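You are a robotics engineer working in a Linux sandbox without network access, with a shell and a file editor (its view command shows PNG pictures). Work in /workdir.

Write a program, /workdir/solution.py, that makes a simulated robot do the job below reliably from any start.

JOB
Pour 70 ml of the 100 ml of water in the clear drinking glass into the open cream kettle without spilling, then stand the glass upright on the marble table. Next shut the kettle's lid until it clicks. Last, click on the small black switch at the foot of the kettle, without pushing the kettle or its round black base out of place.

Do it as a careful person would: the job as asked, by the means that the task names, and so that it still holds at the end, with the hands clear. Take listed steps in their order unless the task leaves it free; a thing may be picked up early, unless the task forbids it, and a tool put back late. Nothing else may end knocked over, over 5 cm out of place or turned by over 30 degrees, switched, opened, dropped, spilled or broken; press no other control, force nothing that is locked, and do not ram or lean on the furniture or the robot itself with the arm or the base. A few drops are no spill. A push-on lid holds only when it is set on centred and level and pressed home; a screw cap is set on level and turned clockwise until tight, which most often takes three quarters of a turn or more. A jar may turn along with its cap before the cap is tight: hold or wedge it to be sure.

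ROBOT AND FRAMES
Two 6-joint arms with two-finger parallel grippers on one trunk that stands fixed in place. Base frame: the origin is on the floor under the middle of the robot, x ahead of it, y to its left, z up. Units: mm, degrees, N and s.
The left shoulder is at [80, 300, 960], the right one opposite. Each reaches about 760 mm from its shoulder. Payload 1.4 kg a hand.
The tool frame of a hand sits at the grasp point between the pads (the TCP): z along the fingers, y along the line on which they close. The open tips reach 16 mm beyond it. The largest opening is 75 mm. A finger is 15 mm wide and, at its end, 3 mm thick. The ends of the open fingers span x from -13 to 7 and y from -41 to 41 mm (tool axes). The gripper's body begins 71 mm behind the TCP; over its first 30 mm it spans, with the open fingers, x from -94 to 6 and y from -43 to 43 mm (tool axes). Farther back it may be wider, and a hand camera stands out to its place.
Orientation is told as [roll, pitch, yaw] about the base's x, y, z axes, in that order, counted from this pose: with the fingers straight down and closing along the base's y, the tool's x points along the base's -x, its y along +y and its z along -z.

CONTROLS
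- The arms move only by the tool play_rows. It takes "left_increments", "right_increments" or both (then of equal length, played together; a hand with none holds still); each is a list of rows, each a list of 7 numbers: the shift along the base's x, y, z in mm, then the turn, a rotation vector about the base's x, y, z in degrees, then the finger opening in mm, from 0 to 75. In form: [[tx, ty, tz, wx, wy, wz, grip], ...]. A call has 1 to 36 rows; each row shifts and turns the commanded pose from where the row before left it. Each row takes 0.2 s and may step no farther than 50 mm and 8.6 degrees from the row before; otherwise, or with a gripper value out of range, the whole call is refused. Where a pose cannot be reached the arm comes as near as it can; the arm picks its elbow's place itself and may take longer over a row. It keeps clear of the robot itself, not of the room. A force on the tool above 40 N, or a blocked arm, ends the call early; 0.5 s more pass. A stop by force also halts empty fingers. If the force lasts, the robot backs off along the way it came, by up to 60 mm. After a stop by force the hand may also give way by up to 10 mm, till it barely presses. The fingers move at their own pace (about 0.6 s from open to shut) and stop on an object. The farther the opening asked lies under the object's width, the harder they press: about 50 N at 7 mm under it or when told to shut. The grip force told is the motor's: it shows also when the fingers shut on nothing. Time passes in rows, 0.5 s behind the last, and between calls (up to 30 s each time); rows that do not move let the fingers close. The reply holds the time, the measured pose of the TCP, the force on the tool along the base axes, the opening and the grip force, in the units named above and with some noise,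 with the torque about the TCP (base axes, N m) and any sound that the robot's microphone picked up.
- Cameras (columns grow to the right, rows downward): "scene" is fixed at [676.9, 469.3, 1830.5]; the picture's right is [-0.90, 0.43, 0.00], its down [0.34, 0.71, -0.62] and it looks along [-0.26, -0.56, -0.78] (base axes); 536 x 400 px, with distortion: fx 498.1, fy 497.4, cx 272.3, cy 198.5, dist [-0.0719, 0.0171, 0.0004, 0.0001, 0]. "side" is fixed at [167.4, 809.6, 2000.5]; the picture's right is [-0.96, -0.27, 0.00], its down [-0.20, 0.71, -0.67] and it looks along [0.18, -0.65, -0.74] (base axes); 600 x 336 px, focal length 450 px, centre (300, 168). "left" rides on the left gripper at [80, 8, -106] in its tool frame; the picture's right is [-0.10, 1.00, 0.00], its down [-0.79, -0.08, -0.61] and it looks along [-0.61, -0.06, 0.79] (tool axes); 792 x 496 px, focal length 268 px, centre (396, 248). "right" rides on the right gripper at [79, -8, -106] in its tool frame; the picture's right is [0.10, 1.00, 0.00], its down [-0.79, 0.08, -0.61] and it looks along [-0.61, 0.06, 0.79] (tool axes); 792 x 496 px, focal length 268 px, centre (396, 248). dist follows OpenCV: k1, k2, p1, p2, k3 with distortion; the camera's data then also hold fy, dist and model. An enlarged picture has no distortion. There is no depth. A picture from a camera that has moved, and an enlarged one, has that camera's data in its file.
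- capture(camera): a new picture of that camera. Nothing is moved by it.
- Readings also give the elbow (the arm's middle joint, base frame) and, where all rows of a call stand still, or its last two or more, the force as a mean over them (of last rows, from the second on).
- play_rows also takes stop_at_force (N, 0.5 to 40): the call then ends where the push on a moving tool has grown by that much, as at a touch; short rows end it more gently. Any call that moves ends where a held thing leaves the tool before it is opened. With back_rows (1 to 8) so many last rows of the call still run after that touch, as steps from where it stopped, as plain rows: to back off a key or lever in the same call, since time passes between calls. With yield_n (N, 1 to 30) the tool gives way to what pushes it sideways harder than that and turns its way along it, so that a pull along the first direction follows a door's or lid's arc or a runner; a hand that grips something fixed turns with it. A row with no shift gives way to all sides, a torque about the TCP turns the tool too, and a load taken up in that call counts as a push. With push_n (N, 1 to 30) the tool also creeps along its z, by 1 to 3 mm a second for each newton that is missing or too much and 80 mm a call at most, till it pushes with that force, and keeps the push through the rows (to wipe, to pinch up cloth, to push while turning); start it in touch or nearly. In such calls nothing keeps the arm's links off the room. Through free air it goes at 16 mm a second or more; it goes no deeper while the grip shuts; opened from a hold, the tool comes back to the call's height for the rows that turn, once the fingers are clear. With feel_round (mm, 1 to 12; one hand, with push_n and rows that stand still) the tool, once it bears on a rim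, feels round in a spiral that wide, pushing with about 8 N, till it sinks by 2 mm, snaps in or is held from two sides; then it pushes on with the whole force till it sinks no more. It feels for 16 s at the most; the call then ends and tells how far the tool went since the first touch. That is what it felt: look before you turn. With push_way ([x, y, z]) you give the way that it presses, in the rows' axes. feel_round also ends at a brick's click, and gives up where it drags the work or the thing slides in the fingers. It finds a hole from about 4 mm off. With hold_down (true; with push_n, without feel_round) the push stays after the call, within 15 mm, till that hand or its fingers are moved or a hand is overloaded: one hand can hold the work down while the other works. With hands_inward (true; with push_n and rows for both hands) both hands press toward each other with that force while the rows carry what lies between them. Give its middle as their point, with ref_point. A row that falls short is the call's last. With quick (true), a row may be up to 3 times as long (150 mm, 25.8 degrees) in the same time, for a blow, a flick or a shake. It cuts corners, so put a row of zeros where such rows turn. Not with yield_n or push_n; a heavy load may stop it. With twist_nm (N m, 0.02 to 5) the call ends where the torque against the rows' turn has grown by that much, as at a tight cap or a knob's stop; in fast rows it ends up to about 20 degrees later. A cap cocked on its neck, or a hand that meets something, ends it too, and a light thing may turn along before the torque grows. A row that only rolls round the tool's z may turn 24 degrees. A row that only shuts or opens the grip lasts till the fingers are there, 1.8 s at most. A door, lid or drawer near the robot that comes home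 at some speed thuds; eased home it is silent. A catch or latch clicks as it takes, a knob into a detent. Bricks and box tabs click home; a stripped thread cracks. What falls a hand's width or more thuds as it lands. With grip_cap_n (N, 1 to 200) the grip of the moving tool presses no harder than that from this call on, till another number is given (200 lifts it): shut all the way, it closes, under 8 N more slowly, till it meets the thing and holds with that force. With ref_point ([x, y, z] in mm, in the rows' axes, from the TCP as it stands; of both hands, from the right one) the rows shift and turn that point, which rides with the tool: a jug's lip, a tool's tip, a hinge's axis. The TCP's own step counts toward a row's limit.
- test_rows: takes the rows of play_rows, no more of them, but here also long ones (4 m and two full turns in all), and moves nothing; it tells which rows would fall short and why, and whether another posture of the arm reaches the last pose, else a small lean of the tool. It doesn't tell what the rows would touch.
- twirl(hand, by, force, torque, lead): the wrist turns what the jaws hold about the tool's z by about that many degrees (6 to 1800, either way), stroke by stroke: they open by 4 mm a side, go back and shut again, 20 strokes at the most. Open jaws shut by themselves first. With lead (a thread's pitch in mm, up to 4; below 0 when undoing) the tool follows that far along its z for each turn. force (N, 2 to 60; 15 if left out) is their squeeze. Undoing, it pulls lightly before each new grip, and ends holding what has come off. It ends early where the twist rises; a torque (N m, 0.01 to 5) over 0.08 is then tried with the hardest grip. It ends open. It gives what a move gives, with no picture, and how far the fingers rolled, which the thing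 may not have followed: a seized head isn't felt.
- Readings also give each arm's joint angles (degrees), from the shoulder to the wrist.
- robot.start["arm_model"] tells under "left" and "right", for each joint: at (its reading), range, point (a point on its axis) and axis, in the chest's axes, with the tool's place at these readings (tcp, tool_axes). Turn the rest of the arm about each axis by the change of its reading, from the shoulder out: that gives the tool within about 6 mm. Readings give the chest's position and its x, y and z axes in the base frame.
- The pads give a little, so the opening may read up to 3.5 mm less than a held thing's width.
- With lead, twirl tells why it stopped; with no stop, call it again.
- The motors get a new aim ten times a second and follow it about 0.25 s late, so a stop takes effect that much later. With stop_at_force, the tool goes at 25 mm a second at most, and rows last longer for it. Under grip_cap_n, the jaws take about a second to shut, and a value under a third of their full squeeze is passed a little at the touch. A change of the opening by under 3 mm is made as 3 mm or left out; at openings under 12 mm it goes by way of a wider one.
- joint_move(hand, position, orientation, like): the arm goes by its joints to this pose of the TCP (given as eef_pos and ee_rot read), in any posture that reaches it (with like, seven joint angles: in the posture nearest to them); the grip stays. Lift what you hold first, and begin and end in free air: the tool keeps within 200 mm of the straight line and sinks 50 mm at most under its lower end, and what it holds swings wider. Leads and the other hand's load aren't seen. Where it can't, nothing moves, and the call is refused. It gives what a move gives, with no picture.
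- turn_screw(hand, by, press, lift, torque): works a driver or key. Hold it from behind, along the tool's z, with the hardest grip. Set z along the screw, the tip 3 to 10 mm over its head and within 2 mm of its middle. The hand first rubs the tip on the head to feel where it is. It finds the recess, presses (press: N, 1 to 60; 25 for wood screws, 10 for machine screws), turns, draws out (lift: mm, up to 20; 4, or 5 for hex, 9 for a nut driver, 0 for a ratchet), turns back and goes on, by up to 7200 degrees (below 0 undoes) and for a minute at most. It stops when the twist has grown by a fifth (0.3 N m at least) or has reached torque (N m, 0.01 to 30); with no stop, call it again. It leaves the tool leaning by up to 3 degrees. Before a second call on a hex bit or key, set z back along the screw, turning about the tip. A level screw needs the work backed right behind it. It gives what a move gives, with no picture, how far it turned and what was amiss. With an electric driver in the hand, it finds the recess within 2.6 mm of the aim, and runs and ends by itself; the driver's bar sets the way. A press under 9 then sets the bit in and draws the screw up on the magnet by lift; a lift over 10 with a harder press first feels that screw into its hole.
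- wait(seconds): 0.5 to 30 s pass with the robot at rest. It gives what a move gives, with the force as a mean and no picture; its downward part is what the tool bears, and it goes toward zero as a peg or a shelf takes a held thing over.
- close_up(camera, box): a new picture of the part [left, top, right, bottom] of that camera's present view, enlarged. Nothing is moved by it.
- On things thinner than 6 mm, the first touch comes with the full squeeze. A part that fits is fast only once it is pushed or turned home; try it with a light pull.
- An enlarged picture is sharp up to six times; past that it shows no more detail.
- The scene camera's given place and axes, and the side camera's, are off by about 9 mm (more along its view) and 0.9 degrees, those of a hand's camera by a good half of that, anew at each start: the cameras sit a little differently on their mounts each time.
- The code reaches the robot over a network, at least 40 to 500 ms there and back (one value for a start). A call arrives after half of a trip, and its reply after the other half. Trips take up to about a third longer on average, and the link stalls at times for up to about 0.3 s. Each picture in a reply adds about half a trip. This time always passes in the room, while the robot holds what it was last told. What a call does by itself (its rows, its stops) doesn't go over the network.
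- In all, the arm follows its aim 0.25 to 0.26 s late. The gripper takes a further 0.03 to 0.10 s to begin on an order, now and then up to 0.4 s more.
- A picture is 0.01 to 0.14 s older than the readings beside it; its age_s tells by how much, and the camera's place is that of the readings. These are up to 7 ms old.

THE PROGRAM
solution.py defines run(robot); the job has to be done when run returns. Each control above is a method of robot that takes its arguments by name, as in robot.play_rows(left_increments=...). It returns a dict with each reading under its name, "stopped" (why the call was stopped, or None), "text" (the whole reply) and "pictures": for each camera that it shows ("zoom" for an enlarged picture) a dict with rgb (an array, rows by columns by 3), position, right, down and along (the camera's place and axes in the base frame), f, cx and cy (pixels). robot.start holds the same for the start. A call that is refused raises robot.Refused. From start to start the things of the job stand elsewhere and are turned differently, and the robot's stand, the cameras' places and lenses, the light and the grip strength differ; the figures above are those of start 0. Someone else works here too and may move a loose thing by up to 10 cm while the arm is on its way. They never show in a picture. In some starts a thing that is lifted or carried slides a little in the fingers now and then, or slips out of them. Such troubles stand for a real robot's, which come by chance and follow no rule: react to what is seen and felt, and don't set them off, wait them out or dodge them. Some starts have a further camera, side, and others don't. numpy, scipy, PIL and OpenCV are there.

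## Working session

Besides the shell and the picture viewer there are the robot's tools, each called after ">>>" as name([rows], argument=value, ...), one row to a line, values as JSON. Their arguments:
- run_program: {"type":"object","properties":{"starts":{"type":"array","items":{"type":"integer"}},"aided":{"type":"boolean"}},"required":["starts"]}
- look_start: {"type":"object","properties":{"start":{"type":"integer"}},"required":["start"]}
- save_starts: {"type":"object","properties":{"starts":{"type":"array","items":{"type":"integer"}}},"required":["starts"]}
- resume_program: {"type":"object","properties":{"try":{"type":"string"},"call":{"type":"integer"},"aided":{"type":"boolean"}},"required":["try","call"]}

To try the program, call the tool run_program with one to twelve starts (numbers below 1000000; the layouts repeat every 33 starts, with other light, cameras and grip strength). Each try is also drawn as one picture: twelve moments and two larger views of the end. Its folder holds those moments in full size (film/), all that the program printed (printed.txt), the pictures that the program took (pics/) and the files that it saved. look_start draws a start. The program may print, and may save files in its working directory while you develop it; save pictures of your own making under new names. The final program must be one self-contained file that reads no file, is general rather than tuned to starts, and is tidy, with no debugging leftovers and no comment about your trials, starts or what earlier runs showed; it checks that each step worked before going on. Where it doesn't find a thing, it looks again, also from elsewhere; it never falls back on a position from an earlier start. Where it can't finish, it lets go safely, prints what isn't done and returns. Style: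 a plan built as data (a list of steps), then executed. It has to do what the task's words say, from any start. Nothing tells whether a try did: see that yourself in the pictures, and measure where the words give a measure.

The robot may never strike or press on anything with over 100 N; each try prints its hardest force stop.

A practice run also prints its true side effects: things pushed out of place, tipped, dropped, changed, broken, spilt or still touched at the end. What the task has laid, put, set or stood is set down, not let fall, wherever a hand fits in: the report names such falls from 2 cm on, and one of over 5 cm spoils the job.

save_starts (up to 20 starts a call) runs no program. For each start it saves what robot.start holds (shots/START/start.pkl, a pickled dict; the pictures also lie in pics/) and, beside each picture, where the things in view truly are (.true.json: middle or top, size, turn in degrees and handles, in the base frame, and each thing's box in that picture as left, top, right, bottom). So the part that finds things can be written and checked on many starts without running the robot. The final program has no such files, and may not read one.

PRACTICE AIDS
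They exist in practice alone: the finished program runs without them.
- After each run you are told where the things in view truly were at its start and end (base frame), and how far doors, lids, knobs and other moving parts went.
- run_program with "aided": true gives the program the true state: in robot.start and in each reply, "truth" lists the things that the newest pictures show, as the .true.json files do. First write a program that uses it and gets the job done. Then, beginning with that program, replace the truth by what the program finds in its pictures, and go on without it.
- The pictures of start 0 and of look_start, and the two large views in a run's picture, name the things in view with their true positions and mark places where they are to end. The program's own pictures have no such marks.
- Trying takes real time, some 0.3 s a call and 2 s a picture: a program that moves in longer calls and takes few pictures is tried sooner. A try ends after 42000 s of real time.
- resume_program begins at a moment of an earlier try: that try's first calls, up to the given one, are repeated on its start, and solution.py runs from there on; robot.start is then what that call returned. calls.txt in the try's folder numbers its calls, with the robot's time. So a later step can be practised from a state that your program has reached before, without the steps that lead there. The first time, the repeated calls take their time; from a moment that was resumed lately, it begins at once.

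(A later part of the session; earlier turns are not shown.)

View /tmp/v/a.png

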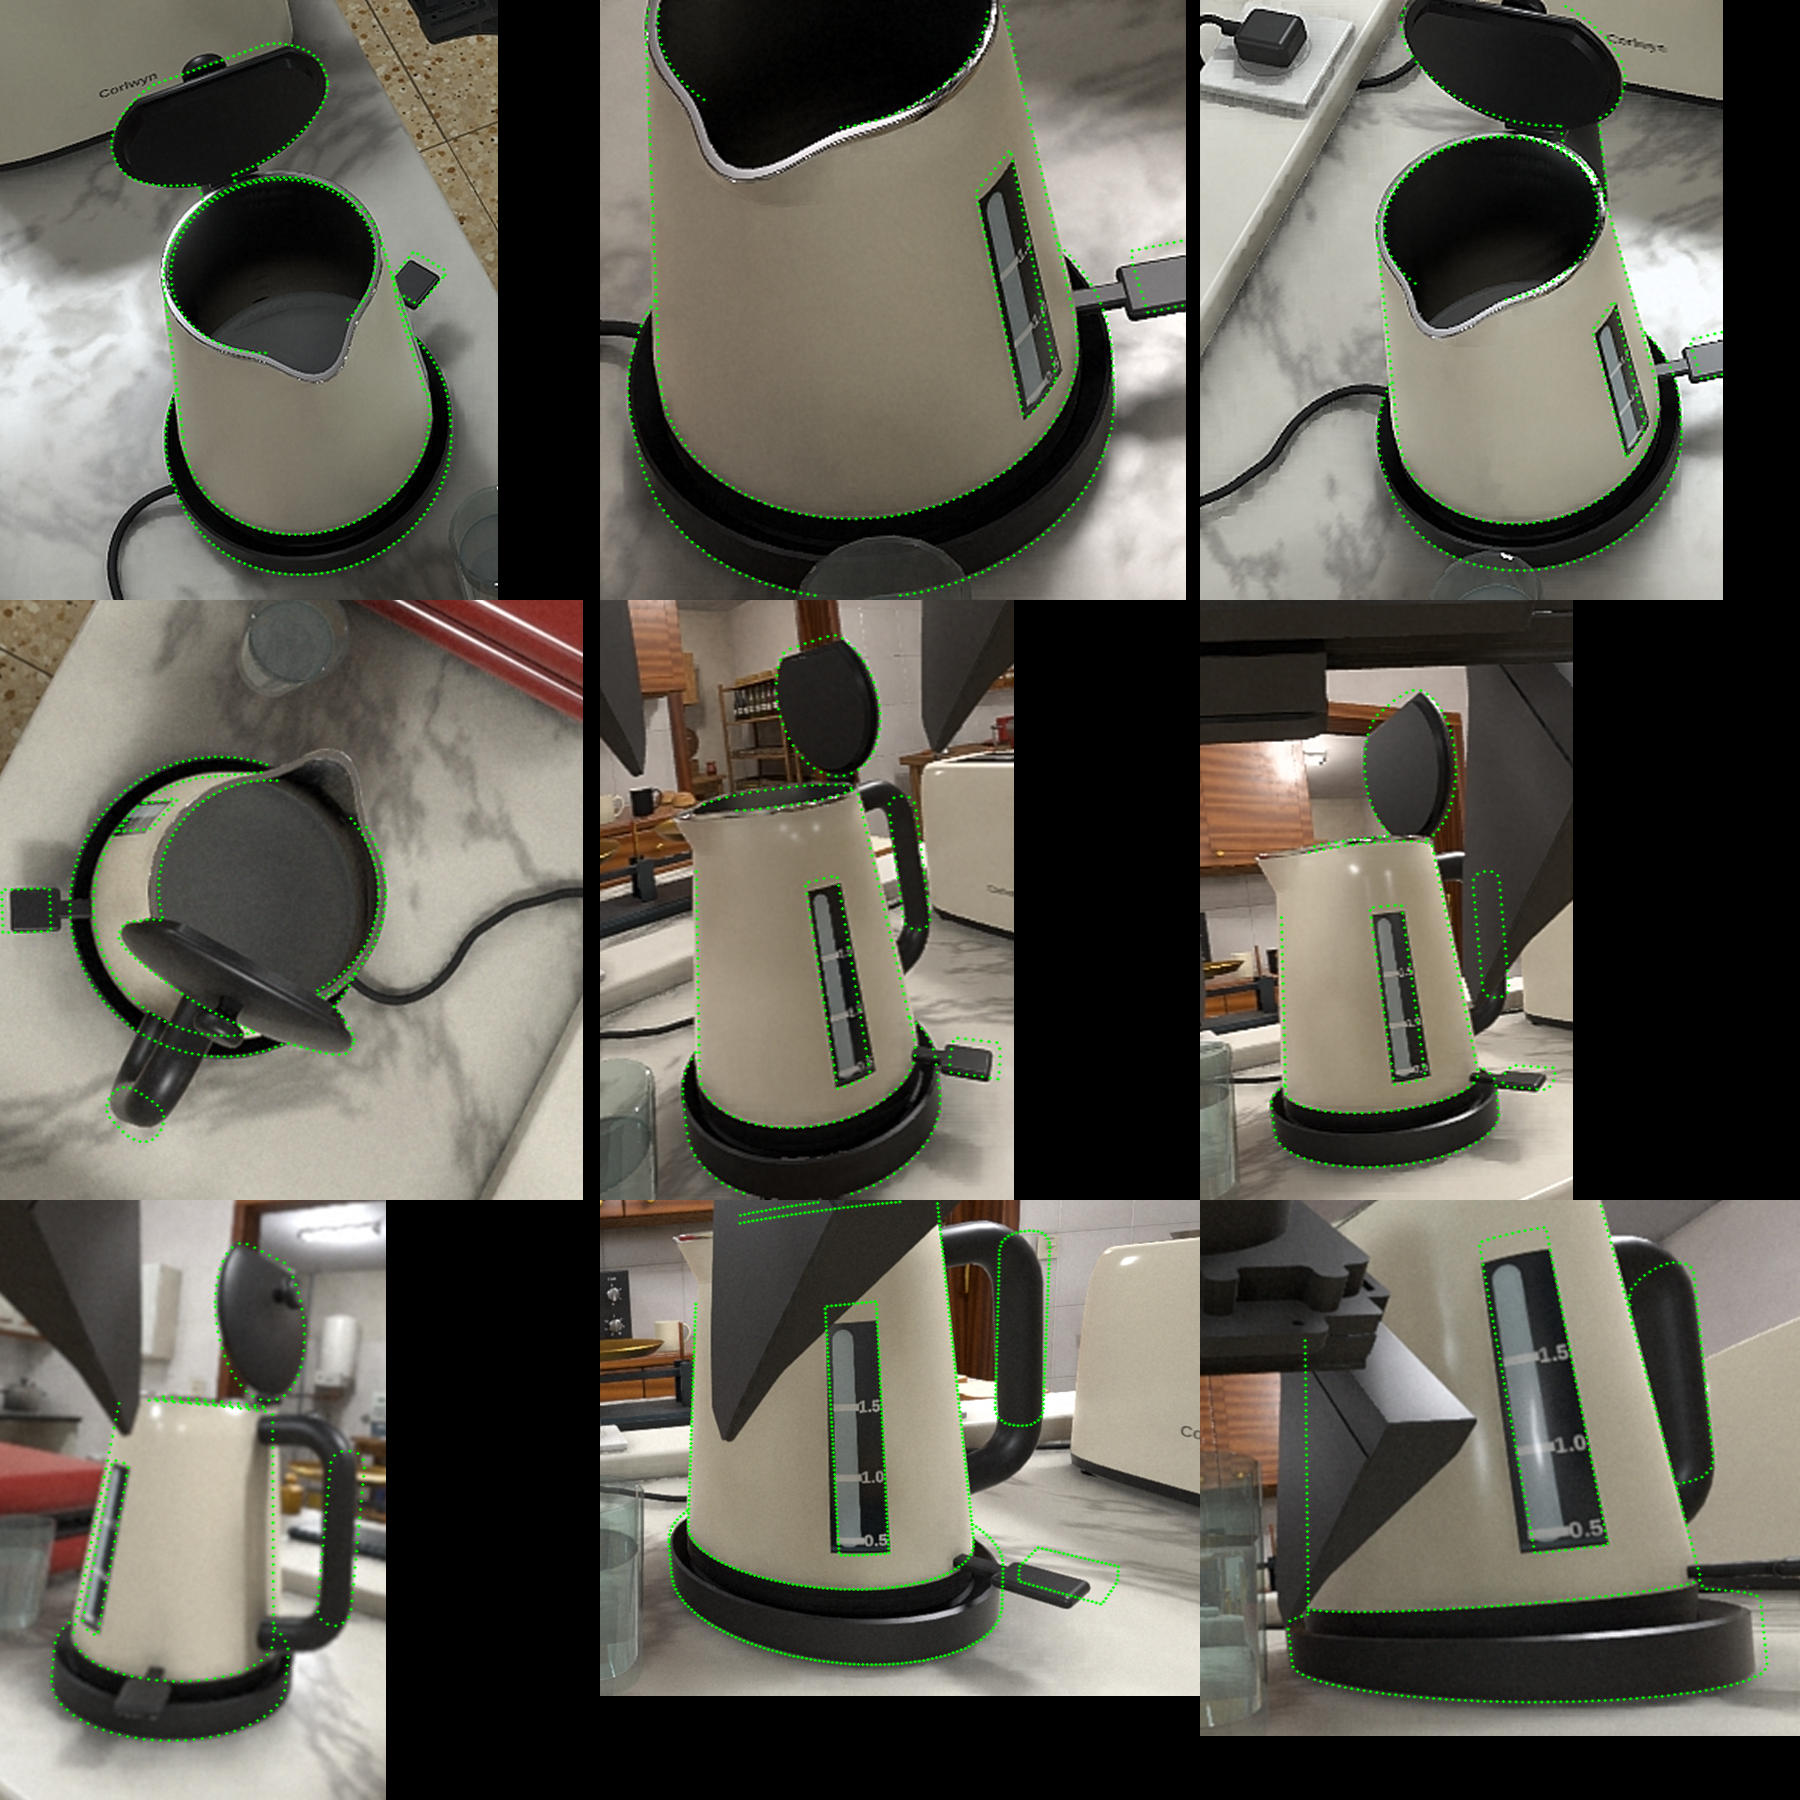

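```bash
cd /workdir; ls -la . dev runs
```

```text
.:
total 36
drwxr-xr-x  7 agent agent 4096 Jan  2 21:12 .
drwxr-xr-x 22 root  root  4096 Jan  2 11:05 ..
drwxr-xr-x  2 agent agent 4096 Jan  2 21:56 dev
drwxr-xr-x  2 agent agent 4096 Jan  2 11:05 pics
drwxr-xr-x 11 agent agent 4096 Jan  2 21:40 runs
drwxr-xr-x 42 agent agent 4096 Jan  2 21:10 shots
-rw-r--r--  1 agent agent 5731 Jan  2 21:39 solution.py
drwxr-xr-x  3 agent agent 4096 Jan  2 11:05 start0

dev:
total 92
drwxr-xr-x 2 agent agent 4096 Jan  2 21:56 .
drwxr-xr-x 7 agent agent 4096 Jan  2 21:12 ..
-rw-r--r-- 1 agent agent 1985 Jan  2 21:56 cal_k.py
-rw-r--r-- 1 agent agent 1299 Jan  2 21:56 dv.py
-rw-r--r-- 1 agent agent 1660 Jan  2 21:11 kin.py
-rw-r--r-- 1 agent agent  310 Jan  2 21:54 lay.py
-rw-r--r-- 1 agent agent 1167 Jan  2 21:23 m1.py
-rw-r--r-- 1 agent agent  774 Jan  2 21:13 mont.py
-rw-r--r-- 1 agent agent  735 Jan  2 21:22 ov.py
-rw-r--r-- 1 agent agent 2731 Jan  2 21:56 p1_geom.py
-rw-r--r-- 1 agent agent 1982 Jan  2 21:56 p2_shapes.py
-rw-r--r-- 1 agent agent 9059 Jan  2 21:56 p3_vision.py
-rw-r--r-- 1 agent agent 3960 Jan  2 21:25 plan0.py
-rw-r--r-- 1 agent agent 1526 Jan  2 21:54 plan1.py
-rw-r--r-- 1 agent agent 1908 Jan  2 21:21 tri.py
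-rw-r--r-- 1 agent agent 1109 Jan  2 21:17 x2.py
-rw-r--r-- 1 agent agent  730 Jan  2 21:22 x3.py
-rw-r--r-- 1 agent agent 1766 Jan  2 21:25 x4.py
-rw-r--r-- 1 agent agent 2322 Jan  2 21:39 x5.py
-rw-r--r-- 1 agent agent 3409 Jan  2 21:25 xbase.py

runs:
total 44
drwxr-xr-x 11 agent agent 4096 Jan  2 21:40 .
drwxr-xr-x  7 agent agent 4096 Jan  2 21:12 ..
drwxr-xr-x  4 agent agent 4096 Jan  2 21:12 003_start0
drwxr-xr-x  4 agent agent 4096 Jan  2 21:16 004_start0
drwxr-xr-x  4 agent agent 4096 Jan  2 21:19 005_start0
drwxr-xr-x  4 agent agent 4096 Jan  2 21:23 006_start30
drwxr-xr-x  4 agent agent 4096 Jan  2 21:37 007_start7
drwxr-xr-x  4 agent agent 4096 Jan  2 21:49 008_start12
drwxr-xr-x  4 agent agent 4096 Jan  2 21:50 008_start14
drwxr-xr-x  4 agent agent 4096 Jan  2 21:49 008_start26
drwxr-xr-x  4 agent agent 4096 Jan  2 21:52 008_start7
```

```bash
cd /workdir/dev; cat p1_geom.py p2_shapes.py p3_vision.py dv.py cal_k.py
```

```text
"""Pour a measured amount from a glass into a kettle, shut the lid and switch the kettle on.

The things are found by fitting the outlines of simple solids to the pictures. The fixed
camera gives their rough places. Before each touch a hand's own camera measures them again,
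because the arm's readings are some millimetres and degrees off. Units: mm, degrees, N, ml.
"""
from dataclasses import dataclass

import cv2
import numpy as np
from scipy.spatial import ConvexHull
from scipy.spatial.transform import Rotation

# ---------------------------------------------------------------- geometry

UP = np.array([0.0, 0.0, 1.0])
FINGERS_DOWN = np.diag([-1.0, 1.0, -1.0])


def turn(vector):
    """The rotation matrix of a rotation vector."""
    return Rotation.from_rotvec(np.radians(vector)).as_matrix()


def turn_vector(matrix):
    return np.degrees(Rotation.from_matrix(matrix).as_rotvec())


def unit(vector):
    return vector / np.linalg.norm(vector, axis=-1, keepdims=True)


def heading(azimuth):
    """The level direction that lies so many degrees to the left of x."""
    return np.array([np.cos(np.radians(azimuth)), np.sin(np.radians(azimuth)), 0.0])


def azimuth_of(vector):
    return np.degrees(np.arctan2(vector[1], vector[0]))


def angle_between(a, b):
    return np.degrees(np.arccos(np.clip(unit(a) @ unit(b), -1, 1)))


def pointing(azimuth, dip):
    """Tool axes for fingers that point along azimuth, dip degrees down, and close level."""
    return turn([0, 0, azimuth]) @ turn([0, dip - 90, 0]) @ FINGERS_DOWN


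class Pose:
    """A place and a set of axes. Called on points, it maps them out of its frame."""

    def __init__(self, place=(0, 0, 0), axes=np.eye(3)):
        self.place = np.array(place, float)
        self.axes = np.array(axes, float)

    def __call__(self, points):
        return np.asarray(points, float) @ self.axes.T + self.place

    def __matmul__(self, inner):
        return Pose(self(inner.place), self.axes @ inner.axes)

    def inverse(self):
        return Pose(-self.axes.T @ self.place, self.axes.T)

    def shifted(self, shift):
        return Pose(self.place + shift, self.axes)

    def turned(self, vector, about):
        spin = turn(vector)
        return Pose(about + spin @ (self.place - about), spin @ self.axes)

    def toward(self, other, share):
        spin = turn(share * turn_vector(other.axes @ self.axes.T))
        return Pose(self.place + share * (other.place - self.place), spin @ self.axes)


def grid(first, second, reach, step):
    """Shifts on a square grid along two directions."""
    marks = np.arange(-reach, reach + step / 2, step)
    return np.array([a * np.asarray(first) + b * np.asarray(second) for a in marks for b in marks])


# ---------------------------------------------------------------- the shapes of things

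class Solid:
    """A convex piece of a thing. Its look tells what to expect at its outline."""

    def __init__(self, look, *corners):
        hull = ConvexHull(np.vstack(corners))
        self.look = look
        self.corners = hull.points[hull.vertices]
        self.faces = np.unique(hull.equations.round(4), axis=0)

    def at(self, pose):
        return Solid(self.look, pose(self.corners))

    def gap(self, points):
        """How far the points lie outside at the least; negative inside."""
        return (points @ self.faces[:, :3].T + self.faces[:, 3]).max(axis=1)

    def first_hit(self, origin, rays):
        """Where along each ray the solid begins; infinite for a miss."""
        slope = rays @ self.faces[:, :3].T
        where = -(self.faces[:, :3] @ origin + self.faces[:, 3]) / np.where(slope == 0, 1e-12, slope)
        enter = np.where(slope < 0, where, 0).max(axis=1)
        leave = np.where(slope >= 0, where, np.inf).min(axis=1)
        return np.where(enter < leave, enter, np.inf)


def ring(z, radius, first=0, last=360, count=49):
    return np.array([radius * heading(a) + z * UP for a in np.linspace(first, last, count)])


def block(xs, ys, zs):
    return np.array([[x, y, z] for x in xs for y in ys for z in zs], float)


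def rounded(xs, ys, zs, radius, edge):
    """A block with upright edges rounded by radius, and upper and lower edges by edge."""
    points = []
    for x, y, first in ((xs[1] - radius, ys[1] - radius, 0), (xs[0] + radius, ys[1] - radius, 90),
                        (xs[0] + radius, ys[0] + radius, 180), (xs[1] - radius, ys[0] + radius, 270)):
        for lean in np.radians([0, 30, 60, 90]):
            for z in (zs[0] + edge * (1 - np.sin(lean)), zs[1] - edge * (1 - np.sin(lean))):
                points.append(ring(z, radius - edge * (1 - np.cos(lean)), first, first + 90, 5) + [x, y, 0])
    return np.vstack(points)


# ---------------------------------------------------------------- outlines in pictures

# What changes on crossing an outline outward: the weights of log red, green and blue,
# then the weight of a change of any kind.
CONTRASTS = {
    "dark": [1.2, 1.2, 1.2, 0],
    "red": [-5, 3, 2, 0],
    "cream": [0, 0, 0, 4],
    "glass": [14, -12, 0, 1.5],
}


class View:
    """A picture with its camera. Pixel (0, 0) is the middle of the first pixel."""

    def __init__(self, picture):
        self.place = np.array(picture["position"], float)
        self.axes = unit(np.array([picture["right"], picture["down"], picture["along"]], float))
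        self.focal = np.array([picture["f"], picture.get("fy", picture["f"])])
        self.centre = np.array([picture["cx"], picture["cy"]]) - 0.5
        self.warp = np.array(picture.get("dist", [0, 0]), float)[:2]
        self.light = np.log(picture["rgb"].astype(np.float32) + 16)
        self.size = np.array(self.light.shape[1::-1])
        self.open = np.ones(self.light.shape[:2], np.float32)
        self.slopes = {}

    def depth(self, points):
        return (points - self.place) @ self.axes[2]

    def project(self, points):
        local = (np.asarray(points, float) - self.place) @ self.axes.T
        flat = local[..., :2] / np.maximum(local[..., 2:], 1.0)
        spread = np.minimum((flat ** 2).sum(-1, keepdims=True), 1.5)
        return self.centre + self.focal * flat * (1 + self.warp[0] * spread + self.warp[1] * spread ** 2)

    def shows(self, pixels, border=2):
        return ((pixels > border) & (pixels < self.size - 1 - border)).all(-1)

    def cover(self, solids, pose):
        """Disregard what these solids hide."""
        for solid in solids:
            pixels = np.clip(self.project(pose(solid.corners)), -2e4, 2e4).astype(np.int32)
            cv2.fillConvexPoly(self.open, cv2.convexHull(pixels), 0)
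        self.slopes = {}

    def change(self, pixels, normals, blur):
        """The step in log colour across each pixel along its normal."""
        if blur not in self.slopes:
            soft = cv2.GaussianBlur(self.light, (0, 0), blur)
            scale = 2.5 * np.hypot(blur, 0.7) * self.open[..., None]
            self.slopes[blur] = [np.gradient(soft, axis=axis) * scale for axis in (1, 0)]
        places = pixels.astype(np.float32)
        across, down = (cv2.remap(slope, places, None, cv2.INTER_LINEAR) for slope in self.slopes[blur])
        return across * normals[..., :1] + down * normals[..., 1:]


@dataclass
class Outline:
    """Points on expected edges, their outward normals in the picture and their contrasts."""
    points: np.ndarray
    normals: np.ndarray
    contrasts: np.ndarray

    def __len__(self):
        return len(self.points)

    def __getitem__(self, chosen):
        return Outline(self.points[chosen], self.normals[chosen], self.contrasts[chosen])

    @staticmethod
    def joined(parts):
        parts = [Outline(np.zeros((0, 3)), np.zeros((0, 2)), np.zeros((0, 4))), *parts]
        return Outline(*(np.vstack([getattr(part, name) for part in parts])
                         for name in ("points", "normals", "contrasts")))

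    def response(self, view, pixels, blur):
        """How well the picture shows each edge at the given pixels (trials by points by 2)."""
        change = view.change(pixels, self.normals, blur)
        tone = change.mean(-1, keepdims=True)
        any_kind = np.sqrt(tone[..., 0] ** 2 + 4 * ((change - tone) ** 2).sum(-1))
        return (change * self.contrasts[:, :3]).sum(-1) + any_kind * self.contrasts[:, 3]


def trace(view, line, contrast, spacing):
    """The outline along a line of points that runs clockwise round the inside in the picture."""
    pixels = view.project(line)
    runs = np.diff(pixels, axis=0)
    length = np.r_[0, np.cumsum(np.linalg.norm(runs, axis=1) + 1e-9)]
    marks = np.arange(spacing / 2, length[-1], max(spacing, length[-1] / 2000))
    piece = np.searchsorted(length, marks) - 1
    share = (marks - length[piece]) / (length[piece + 1] - length[piece])
    depth = view.depth(line)
    share = share * depth[piece] / (share * depth[piece] + (1 - share) * depth[piece + 1])
    points = line[piece] + share[:, None] * (line[piece + 1] - line[piece])
    normals = unit(runs[piece][:, ::-1] * [1, -1])
    found = Outline(points, normals, np.tile(contrast, (len(points), 1)).astype(float))
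    pixels = view.project(points)
    inside = view.shows(pixels)
    column, row = pixels[inside].round().astype(int).T
    return found[inside][view.open[row, column] > 0]


def silhouette(view, corners, contrast, spacing):
    corners = corners[view.depth(corners) > 15]
    if len(corners) < 3:
        return Outline.joined([])
    order = cv2.convexHull(view.project(corners).astype(np.float32), returnPoints=False).ravel()
    return trace(view, corners[np.r_[order, order[0]]], contrast, spacing)


def solids_outline(solids, spacing=4):
    """The function that tells which edges these solids show in a view at a pose."""
    looks = np.array([solid.look for solid in solids] + ["nothing"])

    def outline(view, pose):
        eye = pose.inverse()(view.place)
        parts = []
        for index, solid in enumerate(solids):
            if solid.look not in CONTRASTS:
                continue
            part = silhouette(view, pose(solid.corners), CONTRASTS[solid.look], spacing)
            aside = part.normals @ view.axes[:2] * (view.depth(part.points) / view.focal[0])[:, None]
            rays = np.vstack([part.points - 0.5 * aside, part.points + aside]) - view.place
            hits = [other.first_hit(eye, rays @ pose.axes) for other in solids]
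            inner, outer = np.argmin(hits + [np.full(len(rays), 1e9)], axis=0).reshape(2, -1)
            if solid.look == "cream":
                part.contrasts[looks[outer] == "dark"] = -np.array(CONTRASTS["dark"])
            parts.append(part[(inner == index) & (looks[outer] != solid.look) & (looks[outer] != "vague")])
        return Outline.joined(parts)

    return outline


@dataclass
class Match:
    pose: Pose
    score: float
    count: int


def grade(view, outline, pose, blur=1.0):
    """The share of the outline that the picture bears out at this pose."""
    edges = outline(view, pose)
    if len(edges) < 8:
        return Match(pose, 0.0, len(edges))
    pixels = view.project(edges.points) + blur * np.array([-1, 0, 1])[:, None, None] * edges.normals
    response = edges.response(view, pixels, blur).max(axis=0)
    return Match(pose, float(np.clip(response, 0, 1).mean()), len(edges))


def sweep(view, outline, poses, shifts, blur, keep):
    """Try each pose at each shift. Returns the best few that lie apart."""
    trials = []
    for pose in poses:
        edges = outline(view, pose)
        if len(edges) >= 8:
            pixels = view.project(edges.points + shifts[:, None])
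            scores = np.tanh(edges.response(view, pixels, blur)).sum(axis=1) / (len(edges) + 20)
            trials += [(scores[i], pose.shifted(shifts[i])) for i in np.argsort(-scores)[:12]]
    best = []
    for _, pose in sorted(trials, key=lambda trial: -trial[0]):
        if len(best) < keep and all(np.linalg.norm(pose.place - other.place) > 15 for other in best):
            best.append(pose)
    return best


def refine(view, outline, pose, prior, about, spread, reaches=(10, 10, 6, 6, 4, 4, 2.5, 2.5, 2.5)):
    """Pull the outline onto the picture's edges, searching within fewer and fewer pixels.

    The pose may leave the prior by spread: three shifts, then three turns about a point.
    """
    stiffness = np.diag(1 / np.r_[spread[:3], np.radians(spread[3:])] ** 2)
    for reach in reaches:
        edges = outline(view, pose)
        if len(edges) < 8:
            break
        blur = max(0.8, reach / 5)
        offsets = np.linspace(-reach, reach, 21)[:, None]
        pixels = view.project(edges.points)
        response = np.maximum(edges.response(view, pixels + offsets[..., None] * edges.normals, blur), 0)
        peak = response.max(axis=0)
        odds = (response / (peak + 1e-6)) ** 3 * np.exp(-1.5 * (offsets / reach) ** 2) + 1e-6
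        odds /= odds.sum(axis=0)
        miss = (odds * offsets).sum(axis=0)
        trust = np.tanh(peak) ** 2 / ((odds * (offsets - miss) ** 2).sum(axis=0) + blur ** 2)
        pull = np.stack([((view.project(edges.points + 0.1 * way) - pixels) * edges.normals).sum(1) / 0.1
                         for way in np.eye(3)], axis=1)
        moved = pose @ prior.inverse()
        pivot = moved(about)
        slopes = np.hstack([pull, np.cross(edges.points - pivot, pull)])
        strayed = np.r_[pivot - about, np.radians(turn_vector(moved.axes))]
        step = np.zeros(6)
        for _ in range(3):
            weighted = slopes.T * (0.5 * trust / (1 + ((miss - slopes @ step) / (0.4 * reach)) ** 2))
            step = np.linalg.solve(weighted @ slopes + stiffness, weighted @ miss - stiffness @ strayed)
        pose = pose.turned(np.degrees(step[3:]), pivot).shifted(step[:3])
    return grade(view, outline, pose)


import json,glob,pickle,os
for _f in sorted(glob.glob('/workdir/dev/p[1-9]_*.py')): exec(compile(open(_f).read(),_f,'exec'))
np.set_printoptions(precision=1,suppress=True,linewidth=170)
def pic(f):
    f=f[:-4] if f.endswith('.png') else f
    c=json.load(open(f+'.json')); c['rgb']=cv2.imread(f+'.png')[...,::-1].copy(); return c
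def start(s): return pickle.load(open(f'/workdir/shots/{s}/start.pkl','rb'))
def paint(p,view,outs,s=1,rot=False,crop=None):
    im=cv2.resize(p['rgb'][...,::-1],None,fx=s,fy=s,interpolation=cv2.INTER_CUBIC)
    for o,col in outs:
        for u in view.project(o.points if hasattr(o,'points') else o): cv2.circle(im,tuple(np.int32(((u+.5)*s-.5)*16)),14,col,-1,cv2.LINE_AA,4)
    if crop is not None:
        c=(np.array(crop)*s).astype(int); im=im[max(c[1],0):c[3],max(c[0],0):c[2]]
    return im[::-1,::-1].copy() if rot else im
def sheet(ims,cols,f='/tmp/v/a.png',w=None):
    if w: ims=[cv2.resize(i,(w,int(w*i.shape[0]/i.shape[1])),interpolation=cv2.INTER_AREA) for i in ims]
    h=max(i.shape[0] for i in ims);W=max(i.shape[1] for i in ims); ims=[cv2.copyMakeBorder(i,0,h-i.shape[0],0,W-i.shape[1],0) for i in ims]
    while len(ims)%cols: ims.append(np.zeros_like(ims[0]))
    cv2.imwrite(f,np.vstack([np.hstack(ims[i:i+cols]) for i in range(0,len(ims),cols)]))
from dv import *
D=dict(Rb=89.5,Hb=23,zf=31,Rf=77,zt=208,Rt=59.5,wa=166,ww=11,w0=48,w1=165,Ro=55,Rl=59,lc=62,cut=50)
def kettle(D):
    D=type('o',(),D); r=lambda z:np.interp(z,[D.zf,D.zt],[D.Rf,D.Rt])
    lid=Solid('dark',np.minimum(np.vstack([ring(0,D.Rl),ring(4,D.Rl),ring(9,40),ring(-5,52)]),[99,D.cut,99])+[0,D.lc,0]).at(Pose([0,-62,215],turn([82,0,0])))
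    return [Solid('dark',ring(0,D.Rb),ring(D.Hb,D.Rb)),Solid('dark',ring(16,78),ring(D.zf,D.Rf)),
      Solid('cream',*[ring(z,r(z)) for z in np.linspace(D.zf,D.zt,2)]),
      Solid('dark',*[ring(z,r(z)+.6,D.wa-np.degrees(D.ww/r(z)),D.wa+np.degrees(D.ww/r(z)),5) for z in(D.w0,D.w1)]),
      Solid('dark',ring(212,D.Ro),ring(212.2,D.Ro)),lid,
      Solid('vague',ring(170,r(170),80,100,3),ring(213,60,60,120,3),[[-8,78,215],[8,78,215]]),
      Solid('dark',rounded([-11,11],[-141,-120],[75,190],9,9)),
      Solid('dark',block([103,131],[-12.5,12.5],[36,43])).at(Pose(axes=turn([0,0,210])))]
SET=[('003_start0/pics/002_zoom',(580,-32),0),('003_start0/pics/006_zoom',(580,-32),0),('006_start30/pics/009_zoom',(630,-32),0),('006_start30/pics/004_zoom',(630,-32),0),('006_start30/pics/018_left',(630,-32),1),('006_start30/pics/014_left',(630,-32),1),('006_start30/pics/022_right',(630,-32),1),('005_start0/pics/015_zoom',(580,-32),1),('005_start0/pics/021_left',(580,-32),1)]
if __name__=='__main__':
  out=solids_outline(kettle(D)); ims=[]
  for f,k,hand in SET:
    p=pic('../runs/'+f); v=View(p); pr=Pose([*k,860]); c=pr([0,0,100]); ray=unit(c-v.place); a=unit(np.cross(ray,UP)); b=np.cross(ray,a)
    ms=[refine(v,out,q,pr,v.place,[8,8,8,3,3,4]) for q in sweep(v,out,[pr],grid(a,b,45,3),3,2)]
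    m=max(ms,key=lambda m:m.score); print(f,m.score,m.count,m.pose.place-pr.place,turn_vector(m.pose.axes))
    u=v.project(m.pose(block([-90,90],[-110,90],[0,330]))); lo=np.maximum(u.min(0),0); hi=np.minimum(u.max(0),v.size); s=600/max(hi-lo)
    ims.append(paint(p,v,[(out(v,m.pose),(0,255,0))],s,hand,[*lo,*hi]))
  sheet(ims,3)
```

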